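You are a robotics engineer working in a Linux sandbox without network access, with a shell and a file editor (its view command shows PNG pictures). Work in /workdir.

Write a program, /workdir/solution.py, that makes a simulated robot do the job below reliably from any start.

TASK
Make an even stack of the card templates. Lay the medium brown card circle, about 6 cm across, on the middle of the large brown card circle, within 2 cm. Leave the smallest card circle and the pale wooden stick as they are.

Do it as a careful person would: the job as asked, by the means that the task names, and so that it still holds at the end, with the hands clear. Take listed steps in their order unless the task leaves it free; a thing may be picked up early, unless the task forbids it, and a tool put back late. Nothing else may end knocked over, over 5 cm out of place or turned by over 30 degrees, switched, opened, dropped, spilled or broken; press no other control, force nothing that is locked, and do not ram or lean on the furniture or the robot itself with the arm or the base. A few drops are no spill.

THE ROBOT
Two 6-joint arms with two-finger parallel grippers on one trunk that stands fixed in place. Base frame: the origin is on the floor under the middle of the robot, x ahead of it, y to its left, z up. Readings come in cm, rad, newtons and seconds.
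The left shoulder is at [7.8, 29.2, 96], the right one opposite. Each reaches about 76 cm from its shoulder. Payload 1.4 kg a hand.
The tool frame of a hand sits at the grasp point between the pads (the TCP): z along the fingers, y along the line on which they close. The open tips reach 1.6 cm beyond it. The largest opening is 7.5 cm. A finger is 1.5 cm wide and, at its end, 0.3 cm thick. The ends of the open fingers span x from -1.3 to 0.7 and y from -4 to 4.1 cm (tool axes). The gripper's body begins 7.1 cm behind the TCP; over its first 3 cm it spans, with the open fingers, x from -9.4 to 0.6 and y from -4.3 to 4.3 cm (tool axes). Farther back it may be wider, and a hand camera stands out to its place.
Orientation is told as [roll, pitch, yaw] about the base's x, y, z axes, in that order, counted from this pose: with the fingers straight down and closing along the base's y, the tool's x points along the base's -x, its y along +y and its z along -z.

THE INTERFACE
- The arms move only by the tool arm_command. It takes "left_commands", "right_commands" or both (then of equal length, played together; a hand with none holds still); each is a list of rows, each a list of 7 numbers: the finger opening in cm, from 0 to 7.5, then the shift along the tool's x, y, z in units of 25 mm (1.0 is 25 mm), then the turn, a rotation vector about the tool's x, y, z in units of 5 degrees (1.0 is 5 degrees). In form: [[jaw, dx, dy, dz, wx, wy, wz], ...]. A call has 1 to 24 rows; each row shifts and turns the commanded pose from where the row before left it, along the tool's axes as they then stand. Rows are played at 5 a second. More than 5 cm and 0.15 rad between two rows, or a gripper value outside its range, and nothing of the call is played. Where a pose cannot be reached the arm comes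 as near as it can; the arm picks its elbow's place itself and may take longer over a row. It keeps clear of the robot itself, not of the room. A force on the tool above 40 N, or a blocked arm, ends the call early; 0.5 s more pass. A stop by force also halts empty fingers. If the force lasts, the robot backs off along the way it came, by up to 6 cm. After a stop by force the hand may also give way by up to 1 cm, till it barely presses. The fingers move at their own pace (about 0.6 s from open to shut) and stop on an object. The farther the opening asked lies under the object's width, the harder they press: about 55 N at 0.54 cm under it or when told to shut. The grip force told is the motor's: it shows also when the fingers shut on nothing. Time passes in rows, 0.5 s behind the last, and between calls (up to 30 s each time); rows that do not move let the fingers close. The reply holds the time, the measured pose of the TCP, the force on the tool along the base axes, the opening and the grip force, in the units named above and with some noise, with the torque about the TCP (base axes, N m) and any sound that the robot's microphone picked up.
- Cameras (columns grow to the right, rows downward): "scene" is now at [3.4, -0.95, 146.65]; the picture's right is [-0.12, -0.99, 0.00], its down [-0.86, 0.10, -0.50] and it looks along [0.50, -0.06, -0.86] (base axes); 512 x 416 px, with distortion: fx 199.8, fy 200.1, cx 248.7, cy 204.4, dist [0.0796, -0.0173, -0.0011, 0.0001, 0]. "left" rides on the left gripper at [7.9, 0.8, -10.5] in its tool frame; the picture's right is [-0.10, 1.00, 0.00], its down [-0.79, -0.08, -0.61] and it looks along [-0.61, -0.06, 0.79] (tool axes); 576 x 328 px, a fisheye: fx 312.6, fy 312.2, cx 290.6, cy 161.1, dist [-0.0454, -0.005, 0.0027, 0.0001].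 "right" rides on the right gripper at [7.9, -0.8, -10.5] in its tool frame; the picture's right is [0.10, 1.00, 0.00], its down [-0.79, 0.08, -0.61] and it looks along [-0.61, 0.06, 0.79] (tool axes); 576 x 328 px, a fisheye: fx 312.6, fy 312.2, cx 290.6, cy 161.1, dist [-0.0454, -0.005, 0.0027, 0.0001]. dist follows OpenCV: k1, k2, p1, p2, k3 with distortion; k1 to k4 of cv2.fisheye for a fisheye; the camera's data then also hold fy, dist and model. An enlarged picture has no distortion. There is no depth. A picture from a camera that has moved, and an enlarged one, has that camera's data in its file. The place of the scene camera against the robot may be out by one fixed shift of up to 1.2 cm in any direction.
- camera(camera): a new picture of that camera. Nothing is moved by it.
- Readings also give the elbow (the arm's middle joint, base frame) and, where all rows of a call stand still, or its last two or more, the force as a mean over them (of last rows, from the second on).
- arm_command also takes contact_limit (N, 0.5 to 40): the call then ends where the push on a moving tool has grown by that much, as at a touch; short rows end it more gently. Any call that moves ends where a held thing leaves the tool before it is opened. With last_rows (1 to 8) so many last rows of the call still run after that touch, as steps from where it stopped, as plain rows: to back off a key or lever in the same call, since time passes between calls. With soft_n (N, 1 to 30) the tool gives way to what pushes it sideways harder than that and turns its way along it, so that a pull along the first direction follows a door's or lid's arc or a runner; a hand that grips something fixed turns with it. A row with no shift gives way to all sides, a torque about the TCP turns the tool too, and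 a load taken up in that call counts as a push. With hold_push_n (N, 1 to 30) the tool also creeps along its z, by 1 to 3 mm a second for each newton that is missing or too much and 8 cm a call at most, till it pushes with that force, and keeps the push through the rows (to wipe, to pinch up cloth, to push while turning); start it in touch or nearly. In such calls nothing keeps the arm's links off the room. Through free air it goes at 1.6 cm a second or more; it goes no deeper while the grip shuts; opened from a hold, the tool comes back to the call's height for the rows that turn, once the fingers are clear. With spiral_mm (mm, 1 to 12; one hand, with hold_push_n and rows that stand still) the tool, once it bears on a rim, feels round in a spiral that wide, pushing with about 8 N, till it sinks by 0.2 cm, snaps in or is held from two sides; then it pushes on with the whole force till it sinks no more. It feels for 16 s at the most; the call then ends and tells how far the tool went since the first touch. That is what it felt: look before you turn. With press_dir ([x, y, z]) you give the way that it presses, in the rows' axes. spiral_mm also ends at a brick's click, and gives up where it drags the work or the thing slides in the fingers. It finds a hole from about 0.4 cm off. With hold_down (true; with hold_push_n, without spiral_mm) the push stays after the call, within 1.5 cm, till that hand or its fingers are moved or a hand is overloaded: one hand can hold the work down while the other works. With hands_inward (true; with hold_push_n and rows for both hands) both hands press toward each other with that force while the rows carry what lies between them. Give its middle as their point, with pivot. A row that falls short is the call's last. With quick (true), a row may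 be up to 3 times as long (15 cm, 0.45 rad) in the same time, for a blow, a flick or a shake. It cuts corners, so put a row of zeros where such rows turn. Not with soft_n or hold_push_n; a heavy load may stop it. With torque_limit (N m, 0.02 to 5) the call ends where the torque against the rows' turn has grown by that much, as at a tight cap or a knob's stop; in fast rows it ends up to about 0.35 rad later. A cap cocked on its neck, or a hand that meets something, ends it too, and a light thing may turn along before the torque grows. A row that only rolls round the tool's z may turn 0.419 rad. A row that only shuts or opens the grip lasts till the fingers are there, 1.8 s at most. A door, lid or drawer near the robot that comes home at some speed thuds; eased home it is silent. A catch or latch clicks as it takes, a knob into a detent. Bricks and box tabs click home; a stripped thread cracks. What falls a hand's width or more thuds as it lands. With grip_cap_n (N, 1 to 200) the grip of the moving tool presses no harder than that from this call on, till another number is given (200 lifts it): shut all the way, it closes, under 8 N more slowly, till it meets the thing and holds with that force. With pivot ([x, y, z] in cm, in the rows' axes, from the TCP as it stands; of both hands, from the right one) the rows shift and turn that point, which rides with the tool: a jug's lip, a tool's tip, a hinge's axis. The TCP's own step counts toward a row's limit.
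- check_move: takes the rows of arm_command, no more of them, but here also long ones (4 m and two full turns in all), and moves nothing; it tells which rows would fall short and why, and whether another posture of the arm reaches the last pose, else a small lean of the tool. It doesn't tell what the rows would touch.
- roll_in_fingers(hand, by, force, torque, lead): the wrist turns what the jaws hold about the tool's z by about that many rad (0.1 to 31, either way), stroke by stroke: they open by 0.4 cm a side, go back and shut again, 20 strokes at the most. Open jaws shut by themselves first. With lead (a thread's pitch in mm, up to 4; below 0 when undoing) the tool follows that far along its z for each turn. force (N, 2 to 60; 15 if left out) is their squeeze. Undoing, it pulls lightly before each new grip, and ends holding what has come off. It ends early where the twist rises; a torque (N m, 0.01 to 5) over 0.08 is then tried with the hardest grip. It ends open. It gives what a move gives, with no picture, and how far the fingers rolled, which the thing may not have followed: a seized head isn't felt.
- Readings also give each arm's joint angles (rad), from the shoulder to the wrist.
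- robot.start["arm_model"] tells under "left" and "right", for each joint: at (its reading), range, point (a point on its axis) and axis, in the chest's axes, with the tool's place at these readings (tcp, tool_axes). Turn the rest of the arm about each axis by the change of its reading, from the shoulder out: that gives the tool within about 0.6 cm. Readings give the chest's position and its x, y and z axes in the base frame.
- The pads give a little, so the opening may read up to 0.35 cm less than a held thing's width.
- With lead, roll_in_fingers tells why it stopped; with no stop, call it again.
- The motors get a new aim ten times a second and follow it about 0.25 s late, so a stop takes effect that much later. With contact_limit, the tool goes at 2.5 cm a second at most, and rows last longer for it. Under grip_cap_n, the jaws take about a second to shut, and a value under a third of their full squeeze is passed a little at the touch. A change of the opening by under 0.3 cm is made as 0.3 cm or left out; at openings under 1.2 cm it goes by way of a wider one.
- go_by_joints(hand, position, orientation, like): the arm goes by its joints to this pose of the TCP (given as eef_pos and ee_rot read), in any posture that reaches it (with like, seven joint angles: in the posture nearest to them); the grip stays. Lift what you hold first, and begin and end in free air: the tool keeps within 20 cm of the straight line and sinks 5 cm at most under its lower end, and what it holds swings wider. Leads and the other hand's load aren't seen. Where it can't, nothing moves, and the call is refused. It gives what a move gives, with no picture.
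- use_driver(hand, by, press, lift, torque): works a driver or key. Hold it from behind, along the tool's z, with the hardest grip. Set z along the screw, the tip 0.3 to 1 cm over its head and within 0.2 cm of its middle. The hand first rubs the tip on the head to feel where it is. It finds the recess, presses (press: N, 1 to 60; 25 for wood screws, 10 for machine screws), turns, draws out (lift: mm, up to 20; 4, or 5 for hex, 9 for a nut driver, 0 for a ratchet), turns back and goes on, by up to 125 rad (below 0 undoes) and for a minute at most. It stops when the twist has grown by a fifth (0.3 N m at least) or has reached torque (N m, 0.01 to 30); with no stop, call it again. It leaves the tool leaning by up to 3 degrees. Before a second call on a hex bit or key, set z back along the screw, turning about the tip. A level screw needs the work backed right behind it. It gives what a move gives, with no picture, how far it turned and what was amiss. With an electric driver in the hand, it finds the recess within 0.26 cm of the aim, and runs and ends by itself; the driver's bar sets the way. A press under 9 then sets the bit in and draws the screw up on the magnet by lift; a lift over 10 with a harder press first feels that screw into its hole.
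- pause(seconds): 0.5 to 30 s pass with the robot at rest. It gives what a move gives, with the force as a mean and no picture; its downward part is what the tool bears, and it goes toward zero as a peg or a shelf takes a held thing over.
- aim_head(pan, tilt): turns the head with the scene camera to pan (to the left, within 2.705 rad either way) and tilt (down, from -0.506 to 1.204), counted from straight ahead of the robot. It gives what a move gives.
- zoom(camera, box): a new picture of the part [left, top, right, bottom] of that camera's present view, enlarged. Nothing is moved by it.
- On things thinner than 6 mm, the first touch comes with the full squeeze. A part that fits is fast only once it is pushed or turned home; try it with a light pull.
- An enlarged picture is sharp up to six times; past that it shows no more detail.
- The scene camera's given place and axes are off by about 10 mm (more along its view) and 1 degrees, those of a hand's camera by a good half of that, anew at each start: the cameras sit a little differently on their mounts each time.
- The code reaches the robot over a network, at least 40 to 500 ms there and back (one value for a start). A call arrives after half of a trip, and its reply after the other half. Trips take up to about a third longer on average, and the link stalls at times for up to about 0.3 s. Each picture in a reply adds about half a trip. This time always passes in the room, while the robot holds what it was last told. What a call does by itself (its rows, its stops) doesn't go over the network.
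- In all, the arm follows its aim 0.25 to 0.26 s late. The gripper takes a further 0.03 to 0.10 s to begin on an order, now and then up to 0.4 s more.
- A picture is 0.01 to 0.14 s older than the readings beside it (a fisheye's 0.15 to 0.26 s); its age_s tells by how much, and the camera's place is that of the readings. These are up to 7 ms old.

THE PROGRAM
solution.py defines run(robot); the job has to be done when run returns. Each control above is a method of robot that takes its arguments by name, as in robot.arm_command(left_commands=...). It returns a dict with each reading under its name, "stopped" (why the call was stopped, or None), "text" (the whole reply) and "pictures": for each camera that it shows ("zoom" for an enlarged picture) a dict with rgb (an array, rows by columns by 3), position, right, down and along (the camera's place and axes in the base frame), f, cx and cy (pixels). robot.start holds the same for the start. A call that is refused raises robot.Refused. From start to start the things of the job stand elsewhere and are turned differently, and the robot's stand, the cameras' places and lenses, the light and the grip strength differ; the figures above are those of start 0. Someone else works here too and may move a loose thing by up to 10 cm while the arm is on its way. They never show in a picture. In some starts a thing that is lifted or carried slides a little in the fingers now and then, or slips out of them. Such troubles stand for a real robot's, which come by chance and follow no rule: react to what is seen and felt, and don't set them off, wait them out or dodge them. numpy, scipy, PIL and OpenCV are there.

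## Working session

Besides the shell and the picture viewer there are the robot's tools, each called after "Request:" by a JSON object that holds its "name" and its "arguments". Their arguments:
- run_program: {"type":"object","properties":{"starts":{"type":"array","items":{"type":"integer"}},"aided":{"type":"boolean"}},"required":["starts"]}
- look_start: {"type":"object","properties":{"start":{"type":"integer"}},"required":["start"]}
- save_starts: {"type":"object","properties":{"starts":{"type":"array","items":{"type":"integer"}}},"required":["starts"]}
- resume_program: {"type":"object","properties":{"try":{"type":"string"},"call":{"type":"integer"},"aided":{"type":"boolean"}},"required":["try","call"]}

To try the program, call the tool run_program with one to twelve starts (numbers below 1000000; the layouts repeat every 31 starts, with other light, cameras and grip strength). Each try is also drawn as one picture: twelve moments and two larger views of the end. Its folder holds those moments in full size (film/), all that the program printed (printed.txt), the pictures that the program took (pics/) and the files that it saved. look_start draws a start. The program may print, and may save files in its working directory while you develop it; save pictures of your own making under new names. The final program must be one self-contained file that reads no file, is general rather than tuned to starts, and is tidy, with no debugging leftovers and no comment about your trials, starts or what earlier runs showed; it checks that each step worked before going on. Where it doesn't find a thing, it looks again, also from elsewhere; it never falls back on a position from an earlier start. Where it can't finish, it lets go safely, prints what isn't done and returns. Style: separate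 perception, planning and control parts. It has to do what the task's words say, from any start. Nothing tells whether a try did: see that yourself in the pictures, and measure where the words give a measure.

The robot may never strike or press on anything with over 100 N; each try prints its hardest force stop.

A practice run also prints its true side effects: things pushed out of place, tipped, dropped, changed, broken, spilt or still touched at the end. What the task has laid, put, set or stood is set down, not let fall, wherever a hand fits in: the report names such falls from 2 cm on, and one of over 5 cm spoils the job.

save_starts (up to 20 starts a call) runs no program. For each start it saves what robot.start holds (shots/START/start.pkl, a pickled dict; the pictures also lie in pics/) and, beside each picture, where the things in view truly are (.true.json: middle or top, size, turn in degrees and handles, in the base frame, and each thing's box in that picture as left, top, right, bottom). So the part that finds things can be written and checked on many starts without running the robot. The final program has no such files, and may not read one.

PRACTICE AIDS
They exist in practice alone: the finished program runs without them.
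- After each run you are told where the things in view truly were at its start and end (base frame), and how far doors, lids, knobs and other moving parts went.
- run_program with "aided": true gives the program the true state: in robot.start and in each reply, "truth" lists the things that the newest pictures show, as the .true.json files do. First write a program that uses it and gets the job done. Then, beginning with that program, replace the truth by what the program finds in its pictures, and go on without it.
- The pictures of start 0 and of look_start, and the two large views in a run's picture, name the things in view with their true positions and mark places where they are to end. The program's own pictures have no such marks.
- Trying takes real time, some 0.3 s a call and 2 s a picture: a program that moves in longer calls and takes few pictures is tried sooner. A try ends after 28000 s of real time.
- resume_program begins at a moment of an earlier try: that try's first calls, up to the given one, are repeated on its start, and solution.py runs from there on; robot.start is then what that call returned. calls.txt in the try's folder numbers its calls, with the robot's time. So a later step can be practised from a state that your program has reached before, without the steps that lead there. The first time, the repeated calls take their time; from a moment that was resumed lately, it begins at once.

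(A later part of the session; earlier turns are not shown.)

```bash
        tracker = Tracker(layout)
        apart = on_medium and layout.medium.overlap(layout.large) < 2.5

        def spot():
            self.look(hand, tracker, apart)
            if on_medium and not apart:
                tracker.medium = find_outline(tracker.view, tracker.large, tracker.medium, 1.0) or tracker.medium
            return (tracker.medium if on_medium else tracker.large).centre + offset

        hand.come_near((layout.medium if on_medium else layout.large).centre + offset, tool)
        hand.hover(spot(), tracker.height + 3.0)
        target, trim = spot(), 0j
        for attempt in range(5):
            hand.land(target + trim, tracker.height, LIGHT_PRESS)
            miss = spot() - hand.place
            if abs(miss) < tolerance * (1 + 0.25 * attempt):
                return tracker
            if attempt:
                trim += 0.7 * miss
            target = hand.place + miss
            hand.lift()
        raise Setback("the fingertip does not land where it should")

    def slide(self, hand, tracker, goal, tolerance, stride=2.0, longest=5.0):
        """Slide the medium card until its centre is at goal, counted from the large card's centre."""
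        for _ in range(int(abs(tracker.large.centre + goal - tracker.medium.centre) / longest) + 3):
            shift = tracker.large.centre + goal - tracker.medium.centre
            if abs(shift) < tolerance:
                return
            self.advance(hand, tracker, shift * min(1, longest / abs(shift)), stride)
        if abs(tracker.large.centre + goal - tracker.medium.centre) > 2 * tolerance:
            raise Setback("the medium card does not follow")

    def advance(self, hand, tracker, shift, stride=2.0):
        """Drag the medium card by shift and look at the result."""
        grip = hand.place - tracker.medium.centre
        hand.drag(shift, stride)
        tracker.medium = tracker.medium.at(hand.place - grip)
        rim_shows = tracker.medium.overlap(tracker.large) < 2.8
        self.look(hand, tracker, rim_shows)
        if not rim_shows:
            tracker.medium = tracker.medium.at(hand.place - grip)
        elif abs(hand.place - tracker.medium.centre) > tracker.medium.radius - 0.1:
            raise Setback("the fingertip has slipped to the card's rim")

    def stack(self, layout):
        large, medium = layout.large, layout.medium
        slider, holder = ((self.left, self.right) if medium.centre.imag > large.centre.imag
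                          else (self.right, self.left))
        route = plan_route(layout) if medium.overlap(large) < 0.4 else None
        grip = route.grip if route else towards(medium.centre - large.centre) * (medium.radius - 1.2)
        tool = plan_slider(slider.chain, medium.centre + grip, large.centre + grip, -towards(grip))
        tracker = self.touch(slider, tool, layout, True, grip, 0.25 if route else 0.5)
        self.check_undisturbed(layout, slider)
        if route:
            self.cross_rim(slider, tracker, route)
        self.slide_to_middle(slider, holder, tracker, layout)

    def cross_rim(self, slider, tracker, route):
        """Bring the medium card's leading rim over the large card, which is free to give way."""
        self.slide(slider, tracker, route.via, 0.5)
        self.slide(slider, tracker, route.launch, 0.3)
        slider.press(CROSSING_PRESSES[min(self.crossings, len(CROSSING_PRESSES) - 1)])
        self.crossings += 1
        for _ in range(3):
            self.advance(slider, tracker, tracker.large.centre + route.landing - tracker.medium.centre, 1.5)
            overlap = tracker.medium.overlap(tracker.large)
            if overlap > 0.4:
                slider.press(LIGHT_PRESS)
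                return
            if overlap > -0.15:
                break
        slider.press(LIGHT_PRESS)
        self.withdraw(slider, tracker, "the medium card pushed the large one instead of riding up")

    def withdraw(self, slider, tracker, reason):
        side = towards(tracker.medium.centre - tracker.large.centre)
        slider.drag(side * (tracker.medium.overlap(tracker.large) + 1.0))
        raise Setback(reason)

    def slide_to_middle(self, slider, holder, tracker, layout):
        """Hold the large card with the other hand and slide the medium one across it."""
        def overlap_by(depth):
            missing = depth - tracker.medium.overlap(tracker.large)
            if missing > 0.3:
                self.advance(slider, tracker, towards(tracker.large.centre - tracker.medium.centre) * missing)
            return missing > 0.3

        if overlap_by(2.0) and tracker.medium.overlap(tracker.large) < 1.0:
            self.withdraw(slider, tracker, "the cards caught on each other")
        way = tracker.large.centre - tracker.medium.centre
        ending = slider.chain.solve(slider.tip + xyz(way), slider.tool)
        sweep = np.vstack([slider.chain.balls(angles) for angles in (slider.angles, ending) if angles is not None])
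        offset, tool = plan_holder(holder.chain, layout.large, layout.medium.at(layout.large.centre - way),
                                   towards(way), sweep)
        self.touch(holder, tool, layout, False, offset, 0.8)
        holder.press(HOLDING_PRESS)
        self.advance(slider, tracker, 0)
        if overlap_by(4.3) and not find_outline(tracker.view, tracker.large, tracker.medium, 1.0):
            self.withdraw(slider, tracker, "the medium card does not show on top of the large one")
        self.slide(slider, tracker, 0, 0.35, stride=1.3, longest=3.5)

    def move_large(self, layout, shift):
        """Drag the large card back by its free part, on the side away from the medium one."""
        large, medium = layout.large, layout.medium
        hand = self.right if large.centre.imag < 10 else self.left
        inward = towards(hand.chain.base - large.centre)
        side = max((inward * turn(angle) for angle in (0, -50, 50)),
                   key=lambda side: min(abs(large.centre + 5.5 * side - medium.centre), 5.0))
        offset = side * (large.radius + medium.radius) / 2
        self.touch(hand, tool_axes(-inward * slope(10), inward * turn(-75)), layout, False, offset, 0.8)
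        hand.drag(shift)


def run(robot):
    job = Job(robot)
    undone = job.run()
    if undone:
        print(f"Not done: the medium card is not stacked on the large one; {undone}.")
E
cat > dev/t8.py <<'E'
import pickle,time,sys
exec(open('dev/main.py').read())
from PIL import Image
tiles=[]
for d in ['019_start2','019_start7','019_start10','020_start1']:
    o=pickle.load(open(f'runs/{d}/survey.pkl','rb'))
    T={t['name']:t for t in o['wide']['truth']}; t0=time.time()
    for name in ('wide','near'):
        v=View(o[name]['pictures']['zoom']); L=find_large(v,WORK_AREA,WORK_REACH); M=find_medium_beside(v,L)
        print(d,name,np.round([L.centre-flat(T['large card circle']['centre']),L.radius],2),M and np.round([M.centre-L.centre,M.radius],2),round(time.time()-t0,1))
    v=View(o['wide']['pictures']['zoom']); L=find_large(v,WORK_AREA,WORK_REACH); M=find_medium_beside(v,L)
    O=find_outline(View(o['top']['pictures']['zoom']),L,Disc(L.centre,3.05),L.radius); print('  outline',O and np.round(O.centre-L.centre,2),np.subtract(T['medium card circle']['centre'],T['large card circle']['centre']))
    if M:
        lay=Layout(v,L,M); t0=time.time(); r=plan_route(lay); print('  ',np.round([r.via,r.launch,r.landing,r.grip],1),round(time.time()-t0,1))
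        px=v.surface_pixels(lay.grid.places).astype(np.float32); im=cv2.remap(o['wide']['pictures']['zoom']['rgb'],px,None,cv2.INTER_LINEAR)
        im[lay.cloth_distance==0]//=2; im[lay.solid_distance==0,0]=255; im=cv2.resize(im,None,fx=2,fy=2)
        P=lambda z: (int((z-lay.grid.places[0,0]).real/.075),int((z-lay.grid.places[0,0]).imag/.075))
        for z in (r.via,r.launch,r.landing,r.landing*0.75,0): cv2.circle(im,P(L.centre+z),int(M.radius/.075),(0,255,0)); cv2.circle(im,P(L.centre+z+r.grip),2,(255,255,0))
        tiles.append(im[::-1][120:-120,120:-120])
Image.fromarray(np.hstack(tiles)).save('v0.png')
E
python3 dev/t8.py
```

```text
019_start2 wide [0.25-1.22j 8.33+0.j  ] [12.95+9.58j  3.07+0.j  ] 0.3
019_start2 near [0.21-1.24j 8.36+0.j  ] [12.95+9.57j  3.12+0.j  ] 0.5
  outline None [12.5  9.3  0. ]
   [10.8+8.9j  8.6+8.3j  8. +6.8j  1.8+1.7j] 0.3
019_start7 wide [0.52-1.32j 8.19+0.j  ] [12.69+9.45j  3.02+0.j  ] 0.2
019_start7 near [0.48-1.34j 8.22+0.j  ] [12.67+9.44j  3.07+0.j  ] 0.4
  outline None [12.5  9.3  0. ]
   [10.1+6.6j  9.5+6.9j  9.5+3.9j  2. +1.4j] 0.3
019_start10 wide [-0.02-0.66j  8.12+0.j  ] [12.53+9.34j  3.01+0.j  ] 0.2
019_start10 near [-0.04-0.7j  8.14+0.j ] [12.52+9.33j  3.04+0.j  ] 0.5
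  outline None [12.5  9.3  0. ]
   [11.2+7.7j  9.9+6.2j  9.7+3.2j  2. +1.3j] 0.2
020_start1 wide [0.19-1.06j 8.29+0.j  ] None 0.2
020_start1 near [0.16-1.08j 8.32+0.j  ] None 0.5
  outline (0.3-0.25j) [ 0.4 -0.4  0.1]
```

```bash
cd /workdir && wc -l dev/main.py && cat dev/main.py | sed -n 1,420p
```

```text
897 dev/main.py
"""Stack the medium card circle on the middle of the large one.

Card this thin cannot be pinched up, so it is slid with the shut fingertips.
Pressing on its trailing rim lifts its leading rim a little; brought against the
large card at a slant, that rim rides up. The other hand then holds the large
card still while the medium one is slid to its middle.

Lengths are in cm, forces in N, angles in rad. A place on the work surface is a
complex number x + iy in the base frame, and a direction is one of length 1.
"""
import copy
import itertools
from dataclasses import dataclass

import cv2
import numpy as np
from scipy.ndimage import gaussian_filter, gaussian_filter1d, map_coordinates
from scipy.optimize import least_squares
from scipy.spatial.transform import Rotation

MEDIUM_RADIUS = 3.0         # roughly, from the task; the pictures give the real sizes
BENCH_HEIGHT = 75.3         # roughly; the hand cameras and touch give the real height
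CENTRED = 1.2               # the task allows 2 cm
TIP = np.array([0.2, 0.0, 1.6])     # end of the shut fingers, in the tool frame
UP = np.array([0.0, 0.0, 1.0])


class Setback(Exception):
    """A step did not work: let go, look again and start from what is there."""


def xyz(place, height=0.0):
    place = np.asarray(place)
    return np.stack([place.real, place.imag, np.full(place.shape, float(height))], axis=-1)


def flat(point):
    return complex(point[0], point[1])


def towards(vector):
    return vector / max(abs(vector), 1e-9)


def turn(degrees):
    return np.exp(1j * np.radians(degrees))


def rotation(vector):
    return cv2.Rodrigues(np.asarray(vector, float))[0]


# ---------------------------------------------------------------- perception

@dataclass(frozen=True)
class Disc:
    centre: complex
    radius: float

    def at(self, centre):
        return Disc(complex(centre), self.radius)

    def overlap(self, other):
        """How far the two rims reach into each other; negative for a gap."""
        return self.radius + other.radius - abs(self.centre - other.centre)


class Grid:
    """A square of evenly spaced places on the work surface."""

    def __init__(self, centre, half, cell):
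        steps = np.arange(-round(half / cell), round(half / cell) + 1) * cell
        self.cell = cell
        self.places = centre + steps[None, :] + 1j * steps[:, None]

    def lookup(self, image, places):
        index = (np.asarray(places) - self.places[0, 0]) / self.cell
        return map_coordinates(image, [index.imag, index.real], order=1)

    def peak(self, image, around, reach):
        image = np.where(abs(self.places - around) <= reach, image, -np.inf)
        best = np.unravel_index(image.argmax(), image.shape)
        return image[best], self.places[best]


class View:
    """A picture, its camera, and the height at which the cards lie in it."""

    def __init__(self, picture, height=BENCH_HEIGHT):
        smooth = cv2.GaussianBlur(picture["rgb"].astype(np.float32), (0, 0), 0.7)
        red, green, blue = np.log(smooth + 4).transpose(2, 0, 1)
        self.warmth = red - blue
        self.tint = green - (red + blue) / 2
        self.light = (red + green + blue) / 3
        self.height = height
        self.origin = np.array(picture["position"], float)
        self.axes = np.array([picture[axis] for axis in ("right", "down", "along")], float)
        self.lens = np.array([[picture["f"], 0, picture["cx"]],
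                              [0, picture.get("fy", picture["f"]), picture["cy"]], [0, 0, 1.0]])
        self.distortion = np.array(picture.get("dist", np.zeros(5)), float)
        self.model = cv2.fisheye if picture.get("model") == "fisheye" else cv2

    def turned(self, vector, pivot, height):
        """The same picture with its camera turned about pivot."""
        view, matrix = copy.copy(self), rotation(vector)
        view.origin = pivot + matrix @ (self.origin - pivot)
        view.axes = self.axes @ matrix.T
        view.height = height
        return view

    def pixels(self, points):
        local = (np.reshape(points, (-1, 3)) - self.origin) @ self.axes.T
        pixels = self.model.projectPoints(local[None], np.zeros(3), np.zeros(3),
                                          self.lens, self.distortion)[0].reshape(-1, 2)
        pixels[local[:, 2] < 1] = -1e3
        return pixels.reshape(np.shape(points)[:-1] + (2,))

    def ray(self, pixel):
        ideal = self.model.undistortPoints(np.array([[pixel]], float), self.lens, self.distortion)
        ray = np.append(ideal, 1.0) @ self.axes
        return ray / np.linalg.norm(ray)

    def surface_pixels(self, places):
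        return self.pixels(xyz(places, self.height))

    def from_above(self, grid):
        """Warmth, tint and light at the grid's places; NaN outside the picture."""
        pixels = self.surface_pixels(grid.places)
        return [sample(channel, pixels) for channel in (self.warmth, self.tint, self.light)]


def sample(channel, pixels):
    return cv2.remap(channel, pixels.astype(np.float32), None, cv2.INTER_LINEAR,
                     borderMode=cv2.BORDER_CONSTANT, borderValue=np.nan)


def spot_disc(view, around, reach, radii, beside=None):
    """Roughly, the brown disc of one of these radii that stands out most."""
    grid = Grid(around, reach + 1.3 * max(radii), min(radii) / 18)
    brown = np.nan_to_num(np.clip((view.from_above(grid)[0] - 0.15) / 0.4, 0, 1), nan=0.5)
    if beside:
        brown[abs(grid.places - beside.centre) < beside.radius + 0.2] = 0.5
    found = []
    for radius in radii:
        spread = abs(Grid(0, 1.25 * radius, grid.cell).places) / radius
        inner, outer = (spread > 0.75) & (spread < 0.97), (spread > 1.03) & (spread < 1.25)
        contrast = cv2.filter2D(brown, -1, inner / inner.sum() - outer / outer.sum())
        found.append((*grid.peak(contrast, around, reach), radius))
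    _, centre, radius = max(found, key=lambda entry: entry[0])
    return Disc(centre, radius)


SPOKES = turn(np.arange(0, 360, 3))


def rim_pixels(view, disc, window):
    """Where brown ends near the disc's rim: the spokes that show it, the pixels, the normals."""
    rim = view.surface_pixels(disc.centre + disc.radius * SPOKES)
    along = view.surface_pixels(disc.centre + disc.radius * SPOKES * turn(1)) - rim
    normals = np.c_[-along[:, 1], along[:, 0]] / (np.linalg.norm(along, axis=1)[:, None] + 1e-9)
    offsets = np.arange(-window - 4, window + 4.1, 0.25)
    lines = rim[:, None] + normals[:, None] * offsets[None, :, None]
    warmth, light = sample(view.warmth, lines), sample(view.light, lines)
    slope = gaussian_filter1d(np.nan_to_num(warmth), 3, axis=1, order=1)
    side = 16
    rows, edge = np.arange(len(SPOKES)), slope[:, side:-side].argmin(axis=1) + side
    shown = ((warmth[rows, edge - side] - warmth[rows, edge + side] > 0.3)
             & (light[rows, edge - side] - light[rows, edge + side] < 0.5))
    return SPOKES[shown], lines[rows, edge][shown], normals[shown]


def fit_rims(model, values, spreads):
    """Fit the values of model, which maps them to (view, discs), to the rims in the picture.

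    Returns the values and, for each disc, the share of its rim that agrees with them."""
    prior = values = np.array(values, float)
    for window, tolerance in ((12, 4.0), (8, 2.0), (4, 0.8), (3, 0.6)):
        view, discs = model(values)
        rims = [rim_pixels(view, disc, window) for disc in discs]

        def misses(trial):
            view, discs = model(trial)
            return [((view.surface_pixels(disc.centre + disc.radius * spokes) - pixels) * normals).sum(1)
                    if len(spokes) else np.zeros(0)
                    for disc, (spokes, pixels, normals) in zip(discs, rims)]

        def residuals(trial):
            return np.concatenate([*misses(trial), tolerance * (trial - prior) / spreads])

        values = least_squares(residuals, values, loss="cauchy", f_scale=tolerance, x_scale=spreads).x
    return values, [np.sum(abs(miss) < 1.2) / len(SPOKES) for miss in misses(values)]


def measure_disc(view, rough):
    """The disc's exact place and size, or None if its rim does not show."""
    def model(values):
        return view, [Disc(flat(values), values[2])]

    values, (support,) = fit_rims(model, [rough.centre.real, rough.centre.imag, rough.radius], np.ones(3))
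    return model(values)[1][0] if support > 0.35 else None


def find_outline(view, large, expected, reach):
    """The medium card on the large one, from the thin shadow along its rim, or None."""
    grid = Grid(expected.centre, reach + expected.radius + 0.5, 0.05)
    warmth, _, light = view.from_above(grid)
    on_large = (abs(grid.places - large.centre) < large.radius) & (warmth > 0.3)
    on_large = cv2.erode(on_large.astype(np.uint8), np.ones((11, 11))) > 0
    if not on_large.any():
        return None
    xx, xy, yy = (gaussian_filter(np.nan_to_num(light), 1.6, order=order)
                  for order in ((0, 2), (1, 1), (2, 0)))
    line = xx - yy + 2j * xy        # across a dark line: its phase is twice the normal's angle
    line = on_large * line / (abs(line) + 3 * np.median(abs(line[on_large])) + 1e-9)
    offsets = Grid(0, expected.radius + 0.3, grid.cell).places
    ring = np.exp(-((abs(offsets) - expected.radius) / 0.07) ** 2)
    ring = ring / ring.sum() * np.exp(2j * np.angle(offsets))
    match = cv2.filter2D(line.real, -1, ring.real) + cv2.filter2D(line.imag, -1, ring.imag)
    score, centre = grid.peak(match, expected.centre, reach)
    return expected.at(centre) if score > 0.1 else None


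def find_fingertip(view, guess):
    """The pixel of the shut fingers' apex; they rise dark from the picture's lower edge."""
    column, row = np.round(guess).astype(int)
    half = 35
    patch = np.exp(view.light[row - half:row + 2 * half, column - half:column + half])
    finger, ground = np.median(patch[-10:, half - 12:half + 12]), np.median(patch[:10])
    _, labels = cv2.connectedComponents((patch < finger + 0.3 * (ground - finger)).astype(np.uint8))
    label = np.bincount(labels[-1], labels[-1] > 0).argmax()
    rows, columns = np.nonzero(labels == label)
    if label == 0 or rows.min() == 0:
        return None
    return np.array([column - half + columns[rows <= rows.min() + 1].mean(), row - half + rows.min()])


class Layout:
    """The two cards and how much room there is around them, from one view from afar."""

    def __init__(self, view, large, medium):
        self.large, self.medium = large, medium
        self.grid = Grid((large.centre + medium.centre) / 2, 24, 0.15)
        warmth, tint, light = view.from_above(self.grid)
        beyond = np.minimum(*(abs(self.grid.places - disc.centre) - disc.radius for disc in (large, medium)))
        border = (beyond > 0.4) & (beyond < 1.2)
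        warmth, tint, light = (channel - np.nanmedian(channel[border]) for channel in (warmth, tint, light))
        solid = (warmth > 0.3) | (light < -1.1) | np.isnan(light)
        cloth = np.hypot(warmth, 2 * tint) > 0.3
        self.solid_distance, self.cloth_distance = (
            self._distance(mask & (beyond > 0.3)) for mask in (solid, cloth))

    def _distance(self, mask):
        mask = cv2.morphologyEx(mask.astype(np.uint8), cv2.MORPH_OPEN, np.ones((3, 3)))
        return cv2.distanceTransform(1 - mask, cv2.DIST_L2, cv2.DIST_MASK_PRECISE) * self.grid.cell

    def room(self, places):
        """Distances to the nearest solid thing and to the nearest sheet of cloth."""
        return self.grid.lookup(self.solid_distance, places), self.grid.lookup(self.cloth_distance, places)


def find_large(view, around, reach):
    return measure_disc(view, spot_disc(view, around, reach, MEDIUM_RADIUS * np.arange(1.8, 3.7, 0.1)))


def find_medium_beside(view, large):
    sizes = MEDIUM_RADIUS * np.array([0.92, 1.0, 1.08])
    medium = measure_disc(view, spot_disc(view, large.centre, 28, sizes, beside=large))
    return medium if medium and abs(medium.radius / MEDIUM_RADIUS - 1) < 0.17 else None


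def has_changed(before, after, grid, balls):
    """Whether a brown or wooden thing came or went, where the arm (as balls) hides neither view."""
    difference = abs(np.nan_to_num(before.from_above(grid)[0] - after.from_above(grid)[0]))
    rays = xyz(grid.places, after.height) - after.origin
    rays /= np.linalg.norm(rays, axis=-1, keepdims=True)
    for ball in balls:
        difference[np.linalg.norm(np.cross(rays, ball[:3] - after.origin), axis=-1) < ball[3] + 3] = 0
    changed = cv2.erode((difference > 0.35).astype(np.uint8), np.ones((4, 4)))
    return changed.sum() * grid.cell ** 2 > 1.0


class Tracker:
    """Follows the cards in one hand's pictures, measured from that hand's own fingertip.

    The arm's readings are some degrees off, so each picture is levelled by the cards' rims."""

    def __init__(self, layout):
        self.large, self.medium, self.height = layout.large, layout.medium, BENCH_HEIGHT
        self.bearing = towards(layout.large.centre - layout.medium.centre)
        self.tilt, self.yaw = np.zeros(2), 0.0
        self.tip_pixel = self.tip_range = self.view = None
        self.reach = 6.0

    def update(self, picture, tip, touching, follow_medium):
        view = self._anchored(View(picture, self.height), tip)
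        shown = self._level(view, tip, follow_medium)
        if touching:
            self._rescale(tip)
        if follow_medium and shown and self.bearing:
            self._align(tip)
        self.reach = 2.5

    def _anchored(self, view, tip):
        """Move the camera so that the fingertip in the picture is where the arm reads it."""
        nominal = view.pixels(tip)
        seen = find_fingertip(view, nominal)
        if seen is not None:
            self.tip_pixel = seen
        if self.tip_range is None:
            self.tip_range = np.linalg.norm(tip - view.origin)
        view.origin = tip - self.tip_range * view.ray(nominal if self.tip_pixel is None else self.tip_pixel)
        return view

    def _fit(self, view, tip, discs):
        def model(values):
            moved = [disc.at(flat(pair)) for disc, pair in zip(discs, values[3:].reshape(-1, 2))]
            return view.turned([*values[:2], self.yaw], tip, values[2]), moved

        start = [*self.tilt, self.height, *(part for disc in discs for part in xyz(disc.centre)[:2])]
        values, support = fit_rims(model, start, np.array([0.06, 0.06, 1.5] + [3.0, 3.0] * len(discs)))
        if support[0] < 0.25:
            raise Setback("the hand's camera does not show the card where it should be")
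        self.tilt, self.height = values[:2], values[2]
        self.view, discs = model(values)
        return discs, support

    def _level(self, view, tip, follow_medium):
        """Level the view and place the cards; tells whether the large one was measured."""
        rough = view.turned([*self.tilt, self.yaw], tip, self.height)
        sizes = np.array([0.93, 1.0, 1.07])
        if not follow_medium:
            guess = spot_disc(rough, self.large.centre, self.reach, self.large.radius * sizes)
            (large,), _ = self._fit(view, tip, [self.large.at(guess.centre)])
            self.medium = self.medium.at(self.medium.centre + large.centre - self.large.centre)
            self.large = large
            return True
        guess = spot_disc(rough, self.medium.centre, self.reach, self.medium.radius * sizes)
        (medium,), _ = self._fit(view, tip, [self.medium.at(guess.centre)])
        self.large = self.large.at(self.large.centre + medium.centre - self.medium.centre)
        guess = spot_disc(self.view, self.large.centre, 2.5, [self.large.radius])
        (self.medium, large), support = self._fit(view, tip, [medium, guess])
        if support[1] > 0.2:
            self.large = large
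        return support[1] > 0.2

    def _rescale(self, tip):
        """The tip is on the cards: slide the camera along its ray to the tip until that shows."""
        ray = (tip - self.view.origin) / self.tip_range
        extra = (self.height - tip[2]) / ray[2]
        if abs(extra) > 2.0:
            raise Setback("the fingertip is not on the surface")
        self.tip_range += extra
        self.height = self.view.height = tip[2]
        self.view.origin = self.view.origin - extra * ray
        self.large, self.medium = (disc.at(disc.centre - extra * flat(ray)) for disc in (self.large, self.medium))

    def _align(self, tip):
        """Turn about the vertical so that the cards bear on each other as they did from afar."""
        correction = self.bearing / towards(self.large.centre - self.medium.centre)
        self.yaw += np.angle(correction)
        self.large, self.medium = (disc.at(flat(tip) + (disc.centre - flat(tip)) * correction)
                                   for disc in (self.large, self.medium))
        self.bearing = None


# ------------------------------------------------------------------ planning

# Balls (x, y, z, radius) that cover a hand, in the tool frame.
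HAND_BALLS = np.array(
    [(0, 0, 1, 0.7), (-1.2, 0, -1.5, 1.6), (-2, 0, -3.8, 2.4), (-6.3, 0, -4.3, 2.4),
     (4, 0, -11, 1.5), (8.3, 0, -11.8, 2.4)]
    + [(x, y, -6.7, 2.0) for x in (-7.8, -4.4, -1) for y in (-3.2, 0, 3.2)]
    + [(-4.4, 0, z, 3.1) for z in (-10, -13, -16)])
STANDOFF = 12.0             # a hand comes and goes along its fingers from this far back


class Chain:
    """Kinematics of one arm."""

    def __init__(self, start, side):
        model = start["arm_model"][side]
        chest, axes = np.array(start["chest position"]), np.array(start["chest axes"])
        ranges = np.array(model["range"])
        self.moving = ranges[:, 1] > ranges[:, 0]
        self.low, self.high = ranges[self.moving].T
        self.home = np.array(model["at"])[self.moving]
        self.points = np.array(model["point"])[self.moving] @ axes + chest
        self.axes = np.array(model["axis"])[self.moving] @ axes
        self.tcp = np.array(model["tcp"]) @ axes + chest
        self.tool = Rotation.from_matrix((np.array(model["tool_axes"]) @ axes).T).as_matrix()
        self.base = flat(self.points[0])

    def forward(self, angles):
        """The TCP, the tool's axes (as columns), and each joint's point and axis."""
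        matrix, shift, points, axes = np.eye(3), np.zeros(3), [], []
        for point, axis, angle in zip(self.points, self.axes, angles - self.home):
            points.append(matrix @ point + shift)
            axes.append(matrix @ axis)
            matrix = matrix @ rotation(axis / np.linalg.norm(axis) * angle)
            shift = points[-1] - matrix @ point
        return matrix @ self.tcp + shift, matrix @ self.tool, np.array(points), np.array(axes)

    def jacobian(self, angles):
        """The fingertip's shift and turn for each joint."""
        tcp, tool, points, axes = self.forward(angles)
        return np.vstack([np.cross(axes, tcp + tool @ TIP - points).T, axes.T])

    def solve(self, tip, tool):
        """Joint angles that put the fingertip there, or None."""
        angles, weights = self.home, np.repeat([1.0, 20.0], 3)
        for _ in range(40):
            tcp, now, _, _ = self.forward(angles)
            error = weights * np.r_[tip - tcp - now @ TIP, cv2.Rodrigues(tool @ now.T)[0].ravel()]
            if np.linalg.norm(error) < 0.01:
                return angles
            jacobian = weights[:, None] * self.jacobian(angles)
            step = np.linalg.solve(jacobian.T @ jacobian + 0.5 * np.eye(6), jacobian.T @ error)
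            angles = np.clip(angles + step * min(1, 0.4 / abs(step).max()), self.low, self.high)
        return None
```

```bash
cd /workdir && cat dev/main.py | sed -n 421,1000p
```

```text
    def at_ease(self, angles):
        """No joint is near its end and the elbow is well bent."""
        return (angles is not None and angles[2] > 0.95
                and np.minimum(angles - self.low, self.high - angles).min() > 0.12)

    def balls(self, angles):
        """Balls (x, y, z, radius) that cover the arm."""
        tcp, tool, (_, shoulder, elbow, wrist, knuckle, _), axes = self.forward(angles)
        links = [(shoulder, elbow, 6.0), (elbow, wrist, 4.2), (wrist, knuckle, 3.5),
                 (knuckle - 2 * axes[4], knuckle + 2 * axes[4], 3.3)]
        return np.vstack([np.c_[HAND_BALLS[:, :3] @ tool.T + tcp, HAND_BALLS[:, 3]]]
                         + [np.linspace([*a, radius], [*b, radius], 7) for a, b, radius in links])


def clearance(first, second):
    between = np.linalg.norm(first[:, None, :3] - second[None, :, :3], axis=2)
    return (between - first[:, None, 3] - second[None, :, 3]).min()


def tool_axes(lean, camera_side):
    """Fingers down, their tips ahead by lean per unit of height, the camera on the given side."""
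    z = xyz(lean, -1.0) / np.hypot(abs(lean), 1)
    x = xyz(camera_side, (camera_side.conjugate() * lean).real)
    x /= np.linalg.norm(x)
    return np.column_stack([x, np.cross(z, x), z])


def slope(degrees):
    return np.tan(np.radians(degrees))


def plan_slider(chain, start, goal, heading):
    """Tool axes for sliding: leaning back from the goal, the camera looking across the way."""
    outward = towards(start - chain.base)
    camera_side = min((heading * turn(75), heading * turn(-75)), key=lambda side: abs(side + outward))
    for tilt in range(12, 50, 2):
        tool = tool_axes(heading * slope(18) + outward * slope(tilt), camera_side)
        if all(chain.at_ease(chain.solve(xyz(place, BENCH_HEIGHT + 2), tool)) for place in (start, goal)):
            return tool
    raise Setback("the medium card is out of reach")


def plan_holder(chain, large, medium, heading, other_arm):
    """A spot on the large card in line with the slide, and tool axes, clear of the other arm."""
    options = []
    for side, offset, lean, roll in itertools.product((1, -1), (0, -15, 15), (10, 18, 26), (-105, 0, 105)):
        away = side * heading * turn(offset)
        spot = large.centre + away * (large.radius - 2.0)
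        if abs(spot - medium.centre) < medium.radius + 2.0:
            continue
        tool = tool_axes(-away * slope(lean), towards(chain.base - spot) * turn(roll))
        tip = xyz(spot, BENCH_HEIGHT)
        postures = [chain.solve(tip - back * tool[:, 2], tool) for back in (0, STANDOFF)]
        if all(chain.at_ease(angles) for angles in postures):
            room = min(clearance(chain.balls(angles), other_arm) for angles in postures)
            if room > 1.5:
                options.append((lean + 0.3 * abs(offset) - 10 * min(room, 4.5), spot - large.centre, tool))
    if not options:
        raise Setback("there is no room for a hand to hold the large card")
    return min(options, key=lambda option: option[0])[1:]


@dataclass(frozen=True)
class Route:
    """Places of the medium card's centre, counted from the large card's centre."""
    via: complex
    launch: complex         # just short of the rim
    landing: complex        # just over the rim
    grip: complex           # the fingertip, counted from the medium card's centre


def plan_route(layout):
    """The way over the large card's rim that is most slanted and keeps clearest of other things."""
    large, medium = layout.large, layout.medium
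    touch = large.radius + medium.radius
    start = medium.centre - large.centre

    def cost(begin, end, grip, keep_off=0.0):
        begin, end = np.broadcast_arrays(np.atleast_1d(begin), end)
        centres = np.linspace(begin, end, 20)
        solid, cloth = layout.room(large.centre + centres)
        finger = np.minimum(*layout.room(large.centre + centres + grip))
        intrusions = ((30, medium.radius + 0.5 - solid), (1.5, medium.radius - cloth),
                      (100, 1.5 - finger), (100, keep_off - abs(centres)))
        density = 0.2 + sum(weight * np.maximum(depth, 0) ** 2 for weight, depth in intrusions)
        return density.mean(axis=0) * abs(end - begin)

    options = []
    for side in turn(np.arange(0, 360, 4)):
        launch, grip = side * (touch + 0.5), side * (medium.radius - 0.6)
        vias = Grid((start + launch) / 2, 0.75 * abs(start - launch) + 1, 0.1 * abs(start - launch) + 0.1).places
        vias = vias.ravel()
        approach = cost(start, vias, grip, touch + 0.4) + cost(vias, launch, grip, touch + 0.4)
        for slant in (-55, -40, -25, 0, 25, 40, 55):
            stroke = launch - side * turn(slant) * np.arange(0, 6, 0.05)
            landing = stroke[np.argmax(abs(stroke) < touch - 0.9)]
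            total = approach.min() + cost(launch, landing, grip) + cost(landing, 0, grip) + 0.2 * (55 - abs(slant))
            options.append((total[0], Route(vias[approach.argmin()], launch, landing, grip)))
    total, route = min(options, key=lambda option: option[0])
    if total > 120:
        raise Setback("there is no free way between the cards")
    return route


# ------------------------------------------------------------------- control

STIFFNESS = np.array([80, 80, 80, 10, 10, 10]) * 100.0      # of the joints, N cm / rad
JOINT_FRICTION = np.array([40, 90, 70, 6, 5, 4])            # N cm
CARD_FRICTION = 0.35
FINGERS_DOWN = np.diag([-1.0, 1.0, -1.0])                   # the tool's axes at orientation zero
LIGHT_PRESS, HOLDING_PRESS, CROSSING_PRESSES = 3.0, 6.0, (10.0, 12.0, 13.0)


class Hand:
    """One arm used as a single finger. Its joints are springs, so it presses by aiming past."""

    def __init__(self, robot, side):
        self.robot, self.side = robot, side
        self.chain = Chain(robot.start, side)
        self.readings = robot.start
        self.command = self.pose
        self.tool = FINGERS_DOWN
        self.force = 0.0
        self.low = False

    @property
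    def pose(self):
        matrix = Rotation.from_euler("xyz", self.readings[f"{self.side}_ee_rot"]).as_matrix()
        return np.array(self.readings[f"{self.side}_eef_pos"]), matrix @ FINGERS_DOWN

    @property
    def tip(self):
        tcp, tool = self.pose
        return tcp + tool @ TIP

    @property
    def place(self):
        return flat(self.tip)

    @property
    def angles(self):
        return np.array(self.readings[f"{self.side}_joint angles"])[self.chain.moving]

    def picture(self):
        return self.robot.camera(camera=self.side)["pictures"][self.side]

    def _check(self, reply):
        self.readings = reply
        if reply["stopped"] or "out of reach" in reply["text"]:
            self.command, self.force = self.pose, 0.0
            raise Setback(f"the {self.side} arm was held up: {reply['stopped'] or 'out of reach'}")

    def _move(self, tcp, tool, step, rest=0):
        """Move the command straight to this pose, fingers shut, by at most step in a row."""
        now, axes = self.command
        twist = Rotation.from_matrix(axes.T @ tool).as_rotvec()
        count = max(1, int(np.ceil(max(np.linalg.norm(tcp - now) / step, np.linalg.norm(twist) / 0.1))))
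        rows = [[0.0, *((axes @ rotation(twist * row / count)).T @ (tcp - now) / count / 2.5).tolist(),
                 *(np.degrees(twist / count) / 5).tolist()] for row in range(count)] + [[0.0] * 7] * rest
        self.command = tcp, tool
        for first in range(0, len(rows), 24):
            self._check(self.robot.arm_command(**{f"{self.side}_commands": rows[first:first + 24]}))

    def _aim(self, tip, force=np.zeros(3), motion=np.zeros(3), step=0.5, rest=0):
        """Command the pose that holds the tip there, exerting force while moving along motion."""
        angles = self.chain.solve(tip, self.tool)
        if angles is None:
            raise Setback(f"the {self.side} hand cannot reach that far")
        jacobian = self.chain.jacobian(angles)
        rates = np.linalg.solve(jacobian, np.r_[motion, 0, 0, 0])
        torques = jacobian[:3].T @ force + JOINT_FRICTION * np.tanh(rates / 0.003)
        self._move(*self.chain.forward(angles + torques / STIFFNESS)[:2], step, rest)

    def travel(self, tip, tool):
        """A long move through free air."""
        tcp = tip - tool @ TIP
        orientation = Rotation.from_matrix(tool @ FINGERS_DOWN).as_euler("xyz")
        try:
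            reply = self.robot.go_by_joints(hand=self.side, position=tcp.tolist(), orientation=orientation.tolist())
        except self.robot.Refused as refusal:
            raise Setback(f"the {self.side} arm cannot get there: {refusal}") from None
        self.command, self.tool = (tcp, tool), tool
        self._check(reply)

    def come_near(self, place, tool):
        self.travel(xyz(place, BENCH_HEIGHT) - STANDOFF * tool[:, 2], tool)
        self._move(*self.command, step=1.0, rest=3)
        self.low = True

    def hover(self, place, height):
        """Bring the tip there; returns by how much the aim had to be shifted sideways."""
        target, trim = xyz(place, height), 0j
        motion = (target - self.tip) / max(1.0, np.linalg.norm(target - self.tip))
        for _ in range(3):
            self._aim(target + xyz(trim), motion=motion, step=2.0, rest=1)
            if abs(place - self.place) < 0.15:
                break
            trim += place - self.place
        return trim

    def land(self, place, height, force):
        """Set the tip down on the surface, which is expected at about this height."""
        trim = self.hover(place, height + 1.3)
        for _ in range(4):
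            before = self.tip[2]
            tcp, tool = self.command
            self._move(tcp - 0.4 * UP, tool, step=0.4)
            if self.tip[2] < height + 0.8 and before - self.tip[2] < 0.1:
                break
        for _ in range(6):
            before = self.tip[2]
            self._aim(xyz(place + trim / 2, before), -force * UP, -0.5 * UP, rest=1)
            if before - self.tip[2] < 0.15:
                self.force = force
                return
        raise Setback(f"the {self.side} fingertip found no surface")

    def press(self, force):
        self._aim(self.tip, -force * UP)
        self.force = force

    def drag(self, shift, stride=2.0):
        """Slide what lies under the tip by shift, keeping up the press."""
        goal, heading, trim = self.place + shift, towards(shift), 0j
        for _ in range(int(abs(shift) / stride) + 6):
            left = goal - self.place
            if abs(left) < 0.2 or (left / heading).real < 0.05:
                return
            direction = xyz(towards(left))
            waypoint = self.place + towards(left) * min(abs(left), stride)
            self._aim(xyz(waypoint + trim, self.tip[2]), self.force * (CARD_FRICTION * direction - UP),
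                      direction, step=0.4)
            trim += 0.7 * (waypoint - self.place)
            if abs(trim) > 4.0:
                raise Setback(f"the {self.side} fingertip is stuck")

    def lift(self, by=1.5):
        """Take the sideways load off first, or the card would follow."""
        tip = self.tip
        if self.force:
            self._aim(tip, -UP, step=1.0)
            self.force = 0.0
        self._aim(tip + by * UP, motion=UP, step=1.0)

    def back_off(self):
        """Let go and draw back from the surface, whatever happened before."""
        if not self.low:
            return
        try:
            self.lift(2.0)
        except Setback as setback:
            print(setback)
        for _ in range(4):
            missing = BENCH_HEIGHT + 10 - self.tip[2]
            if missing < 1:
                break
            tcp, tool = self.command
            try:
                self._move(tcp - min(missing, 10) * self.pose[1][:, 2], tool, step=2.0)
            except Setback as setback:
                print(setback)
        self.low = False

    def park(self, swing=0.0):
        """Wait beside the work, out of the head camera's way."""
        outward = turn(np.sign(self.chain.base.imag) * (5 + swing))
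        self.travel(xyz(self.chain.base + 21 * outward, BENCH_HEIGHT + 23), tool_axes(0j, -outward))


# ------------------------------------------------------------------- the job

WORK_AREA, WORK_REACH = 42 + 0j, 30.0       # what both hands can reach
ROUNDS = 9


class Job:
    def __init__(self, robot):
        self.robot = robot
        self.left, self.right = Hand(robot, "left"), Hand(robot, "right")
        self.medium_radius = MEDIUM_RADIUS
        self.large_home = None
        self.crossings = 0
        self.reference = None

    def run(self):
        """Returns what is left undone, or None."""
        for rounds_left in range(ROUNDS, -1, -1):
            try:
                layout = self.survey()
                miss = abs(layout.medium.centre - layout.large.centre)
                strayed = self.strayed(layout.large)
                if miss < (CENTRED if rounds_left else 1.8) and not (strayed and rounds_left):
                    print(f"The medium card lies {miss:.1f} cm from the middle of the large one.")
                    return None
                undone = f"the medium card is {miss:.1f} cm from the middle of the large one"
                if rounds_left and strayed and (miss < CENTRED or abs(strayed) > 2.5):
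                    self.move_large(layout, -strayed)
                elif rounds_left:
                    self.stack(layout)
            except Setback as setback:
                undone = str(setback)
                print(f"Setback: {setback}.")
            finally:
                for hand in sorted((self.left, self.right), key=lambda hand: -hand.force):
                    hand.back_off()
        return undone

    def strayed(self, large):
        """How far this work has pushed the large card, if that is worth undoing."""
        if self.large_home is None or abs(large.centre - self.large_home) > 5.0:
            self.large_home = large.centre
        shift = large.centre - self.large_home
        return shift if abs(shift) > 1.2 else 0

    # Looking from afar

    def zoom(self, scene, centre, half):
        """An enlarged head camera view of the square about centre."""
        corners = scene.surface_pixels(centre + half * np.array([1, -1, 1j, -1j]))
        rows, columns = scene.light.shape
        box = np.clip([corners.min(axis=0), corners.max(axis=0)], 0, [columns, rows])
        return View(self.robot.zoom(camera="scene", box=box.astype(int).ravel().tolist())["pictures"]["zoom"])

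    def survey(self):
        """Park the arms and find both cards, from other angles too if need be."""
        for swing, pan in ((0, 0.0), (25, 0.4), (25, -0.4)):
            for hand in (self.left, self.right):
                hand.park(swing)
            self.robot.aim_head(pan=pan, tilt=1.05)
            scene = View(self.robot.camera(camera="scene")["pictures"]["scene"])
            wide = self.zoom(scene, WORK_AREA * np.exp(0.5j * pan), WORK_REACH)
            large = find_large(wide, WORK_AREA, WORK_REACH)
            if not large:
                continue
            medium = find_medium_beside(wide, large)
            if medium:
                self.medium_radius = medium.radius
            else:
                close = self.zoom(scene, large.centre, large.radius + 2)
                medium = find_outline(close, large, Disc(large.centre, self.medium_radius), large.radius)
            if medium:
                self.reference = scene, wide, WORK_AREA * np.exp(0.5j * pan)
                return Layout(wide, large, medium)
        raise Setback("the two cards are not both to be seen")

    def check_undisturbed(self, layout, hand):
        scene, before, centre = self.reference
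        if has_changed(before, self.zoom(scene, centre, WORK_REACH), layout.grid, hand.chain.balls(hand.angles)):
            raise Setback("something was moved")

    # Working with a fingertip

    @staticmethod
    def look(hand, tracker, follow_medium):
        tracker.update(hand.picture(), hand.tip, hand.force > 0, follow_medium)

    def touch(self, hand, tool, layout, on_medium, offset, tolerance):
        """Set the fingertip on a card, at offset from its centre; returns the hand's tracker."""
        tracker = Tracker(layout)
        apart = on_medium and layout.medium.overlap(layout.large) < 2.5

        def spot():
            self.look(hand, tracker, apart)
            if on_medium and not apart:
                tracker.medium = find_outline(tracker.view, tracker.large, tracker.medium, 1.0) or tracker.medium
            return (tracker.medium if on_medium else tracker.large).centre + offset

        hand.come_near((layout.medium if on_medium else layout.large).centre + offset, tool)
        hand.hover(spot(), tracker.height + 3.0)
        target, trim = spot(), 0j
        for attempt in range(5):
            hand.land(target + trim, tracker.height, LIGHT_PRESS)
            miss = spot() - hand.place
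            if abs(miss) < tolerance * (1 + 0.25 * attempt):
                return tracker
            if attempt:
                trim += 0.7 * miss
            target = hand.place + miss
            hand.lift()
        raise Setback("the fingertip does not land where it should")

    def slide(self, hand, tracker, goal, tolerance, stride=2.0, longest=5.0):
        """Slide the medium card until its centre is at goal, counted from the large card's centre."""
        for _ in range(int(abs(tracker.large.centre + goal - tracker.medium.centre) / longest) + 3):
            shift = tracker.large.centre + goal - tracker.medium.centre
            if abs(shift) < tolerance:
                return
            self.advance(hand, tracker, shift * min(1, longest / abs(shift)), stride)
        if abs(tracker.large.centre + goal - tracker.medium.centre) > 2 * tolerance:
            raise Setback("the medium card does not follow")

    def advance(self, hand, tracker, shift, stride=2.0):
        """Drag the medium card by shift and look at the result."""
        grip = hand.place - tracker.medium.centre
        hand.drag(shift, stride)
        tracker.medium = tracker.medium.at(hand.place - grip)
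        rim_shows = tracker.medium.overlap(tracker.large) < 2.8
        self.look(hand, tracker, rim_shows)
        if not rim_shows:
            tracker.medium = tracker.medium.at(hand.place - grip)
        elif abs(hand.place - tracker.medium.centre) > tracker.medium.radius - 0.1:
            raise Setback("the fingertip has slipped to the card's rim")

    def stack(self, layout):
        large, medium = layout.large, layout.medium
        slider, holder = ((self.left, self.right) if medium.centre.imag > large.centre.imag
                          else (self.right, self.left))
        route = plan_route(layout) if medium.overlap(large) < 0.4 else None
        grip = route.grip if route else towards(medium.centre - large.centre) * (medium.radius - 1.2)
        tool = plan_slider(slider.chain, medium.centre + grip, large.centre + grip, -towards(grip))
        tracker = self.touch(slider, tool, layout, True, grip, 0.25 if route else 0.5)
        self.check_undisturbed(layout, slider)
        if route:
            self.cross_rim(slider, tracker, route)
        self.slide_to_middle(slider, holder, tracker, layout)

    def cross_rim(self, slider, tracker, route):
        """Bring the medium card's leading rim over the large card, which is free to give way."""
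        self.slide(slider, tracker, route.via, 0.5)
        self.slide(slider, tracker, route.launch, 0.3)
        slider.press(CROSSING_PRESSES[min(self.crossings, len(CROSSING_PRESSES) - 1)])
        self.crossings += 1
        for _ in range(3):
            self.advance(slider, tracker, tracker.large.centre + route.landing - tracker.medium.centre, 1.5)
            overlap = tracker.medium.overlap(tracker.large)
            if overlap > 0.4:
                slider.press(LIGHT_PRESS)
                return
            if overlap > -0.15:
                break
        slider.press(LIGHT_PRESS)
        self.withdraw(slider, tracker, "the medium card pushed the large one instead of riding up")

    def withdraw(self, slider, tracker, reason):
        side = towards(tracker.medium.centre - tracker.large.centre)
        slider.drag(side * (tracker.medium.overlap(tracker.large) + 1.0))
        raise Setback(reason)

    def slide_to_middle(self, slider, holder, tracker, layout):
        """Hold the large card with the other hand and slide the medium one across it."""
        def overlap_by(depth):
            missing = depth - tracker.medium.overlap(tracker.large)
            if missing > 0.3:
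                self.advance(slider, tracker, towards(tracker.large.centre - tracker.medium.centre) * missing)
            return missing > 0.3

        if overlap_by(2.0) and tracker.medium.overlap(tracker.large) < 1.0:
            self.withdraw(slider, tracker, "the cards caught on each other")
        way = tracker.large.centre - tracker.medium.centre
        ending = slider.chain.solve(slider.tip + xyz(way), slider.tool)
        sweep = np.vstack([slider.chain.balls(angles) for angles in (slider.angles, ending) if angles is not None])
        offset, tool = plan_holder(holder.chain, layout.large, layout.medium.at(layout.large.centre - way),
                                   towards(way), sweep)
        self.touch(holder, tool, layout, False, offset, 0.8)
        holder.press(HOLDING_PRESS)
        self.advance(slider, tracker, 0)
        if overlap_by(4.3) and not find_outline(tracker.view, tracker.large, tracker.medium, 1.0):
            self.withdraw(slider, tracker, "the medium card does not show on top of the large one")
        self.slide(slider, tracker, 0, 0.35, stride=1.3, longest=3.5)

    def move_large(self, layout, shift):
        """Drag the large card back by its free part, on the side away from the medium one."""
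        large, medium = layout.large, layout.medium
        hand = self.right if large.centre.imag < 10 else self.left
        inward = towards(hand.chain.base - large.centre)
        side = max((inward * turn(angle) for angle in (0, -50, 50)),
                   key=lambda side: min(abs(large.centre + 5.5 * side - medium.centre), 5.0))
        offset = side * (large.radius + medium.radius) / 2
        self.touch(hand, tool_axes(-inward * slope(10), inward * turn(-75)), layout, False, offset, 0.8)
        hand.drag(shift)


def run(robot):
    job = Job(robot)
    undone = job.run()
    if undone:
        print(f"Not done: the medium card is not stacked on the large one; {undone}.")
```

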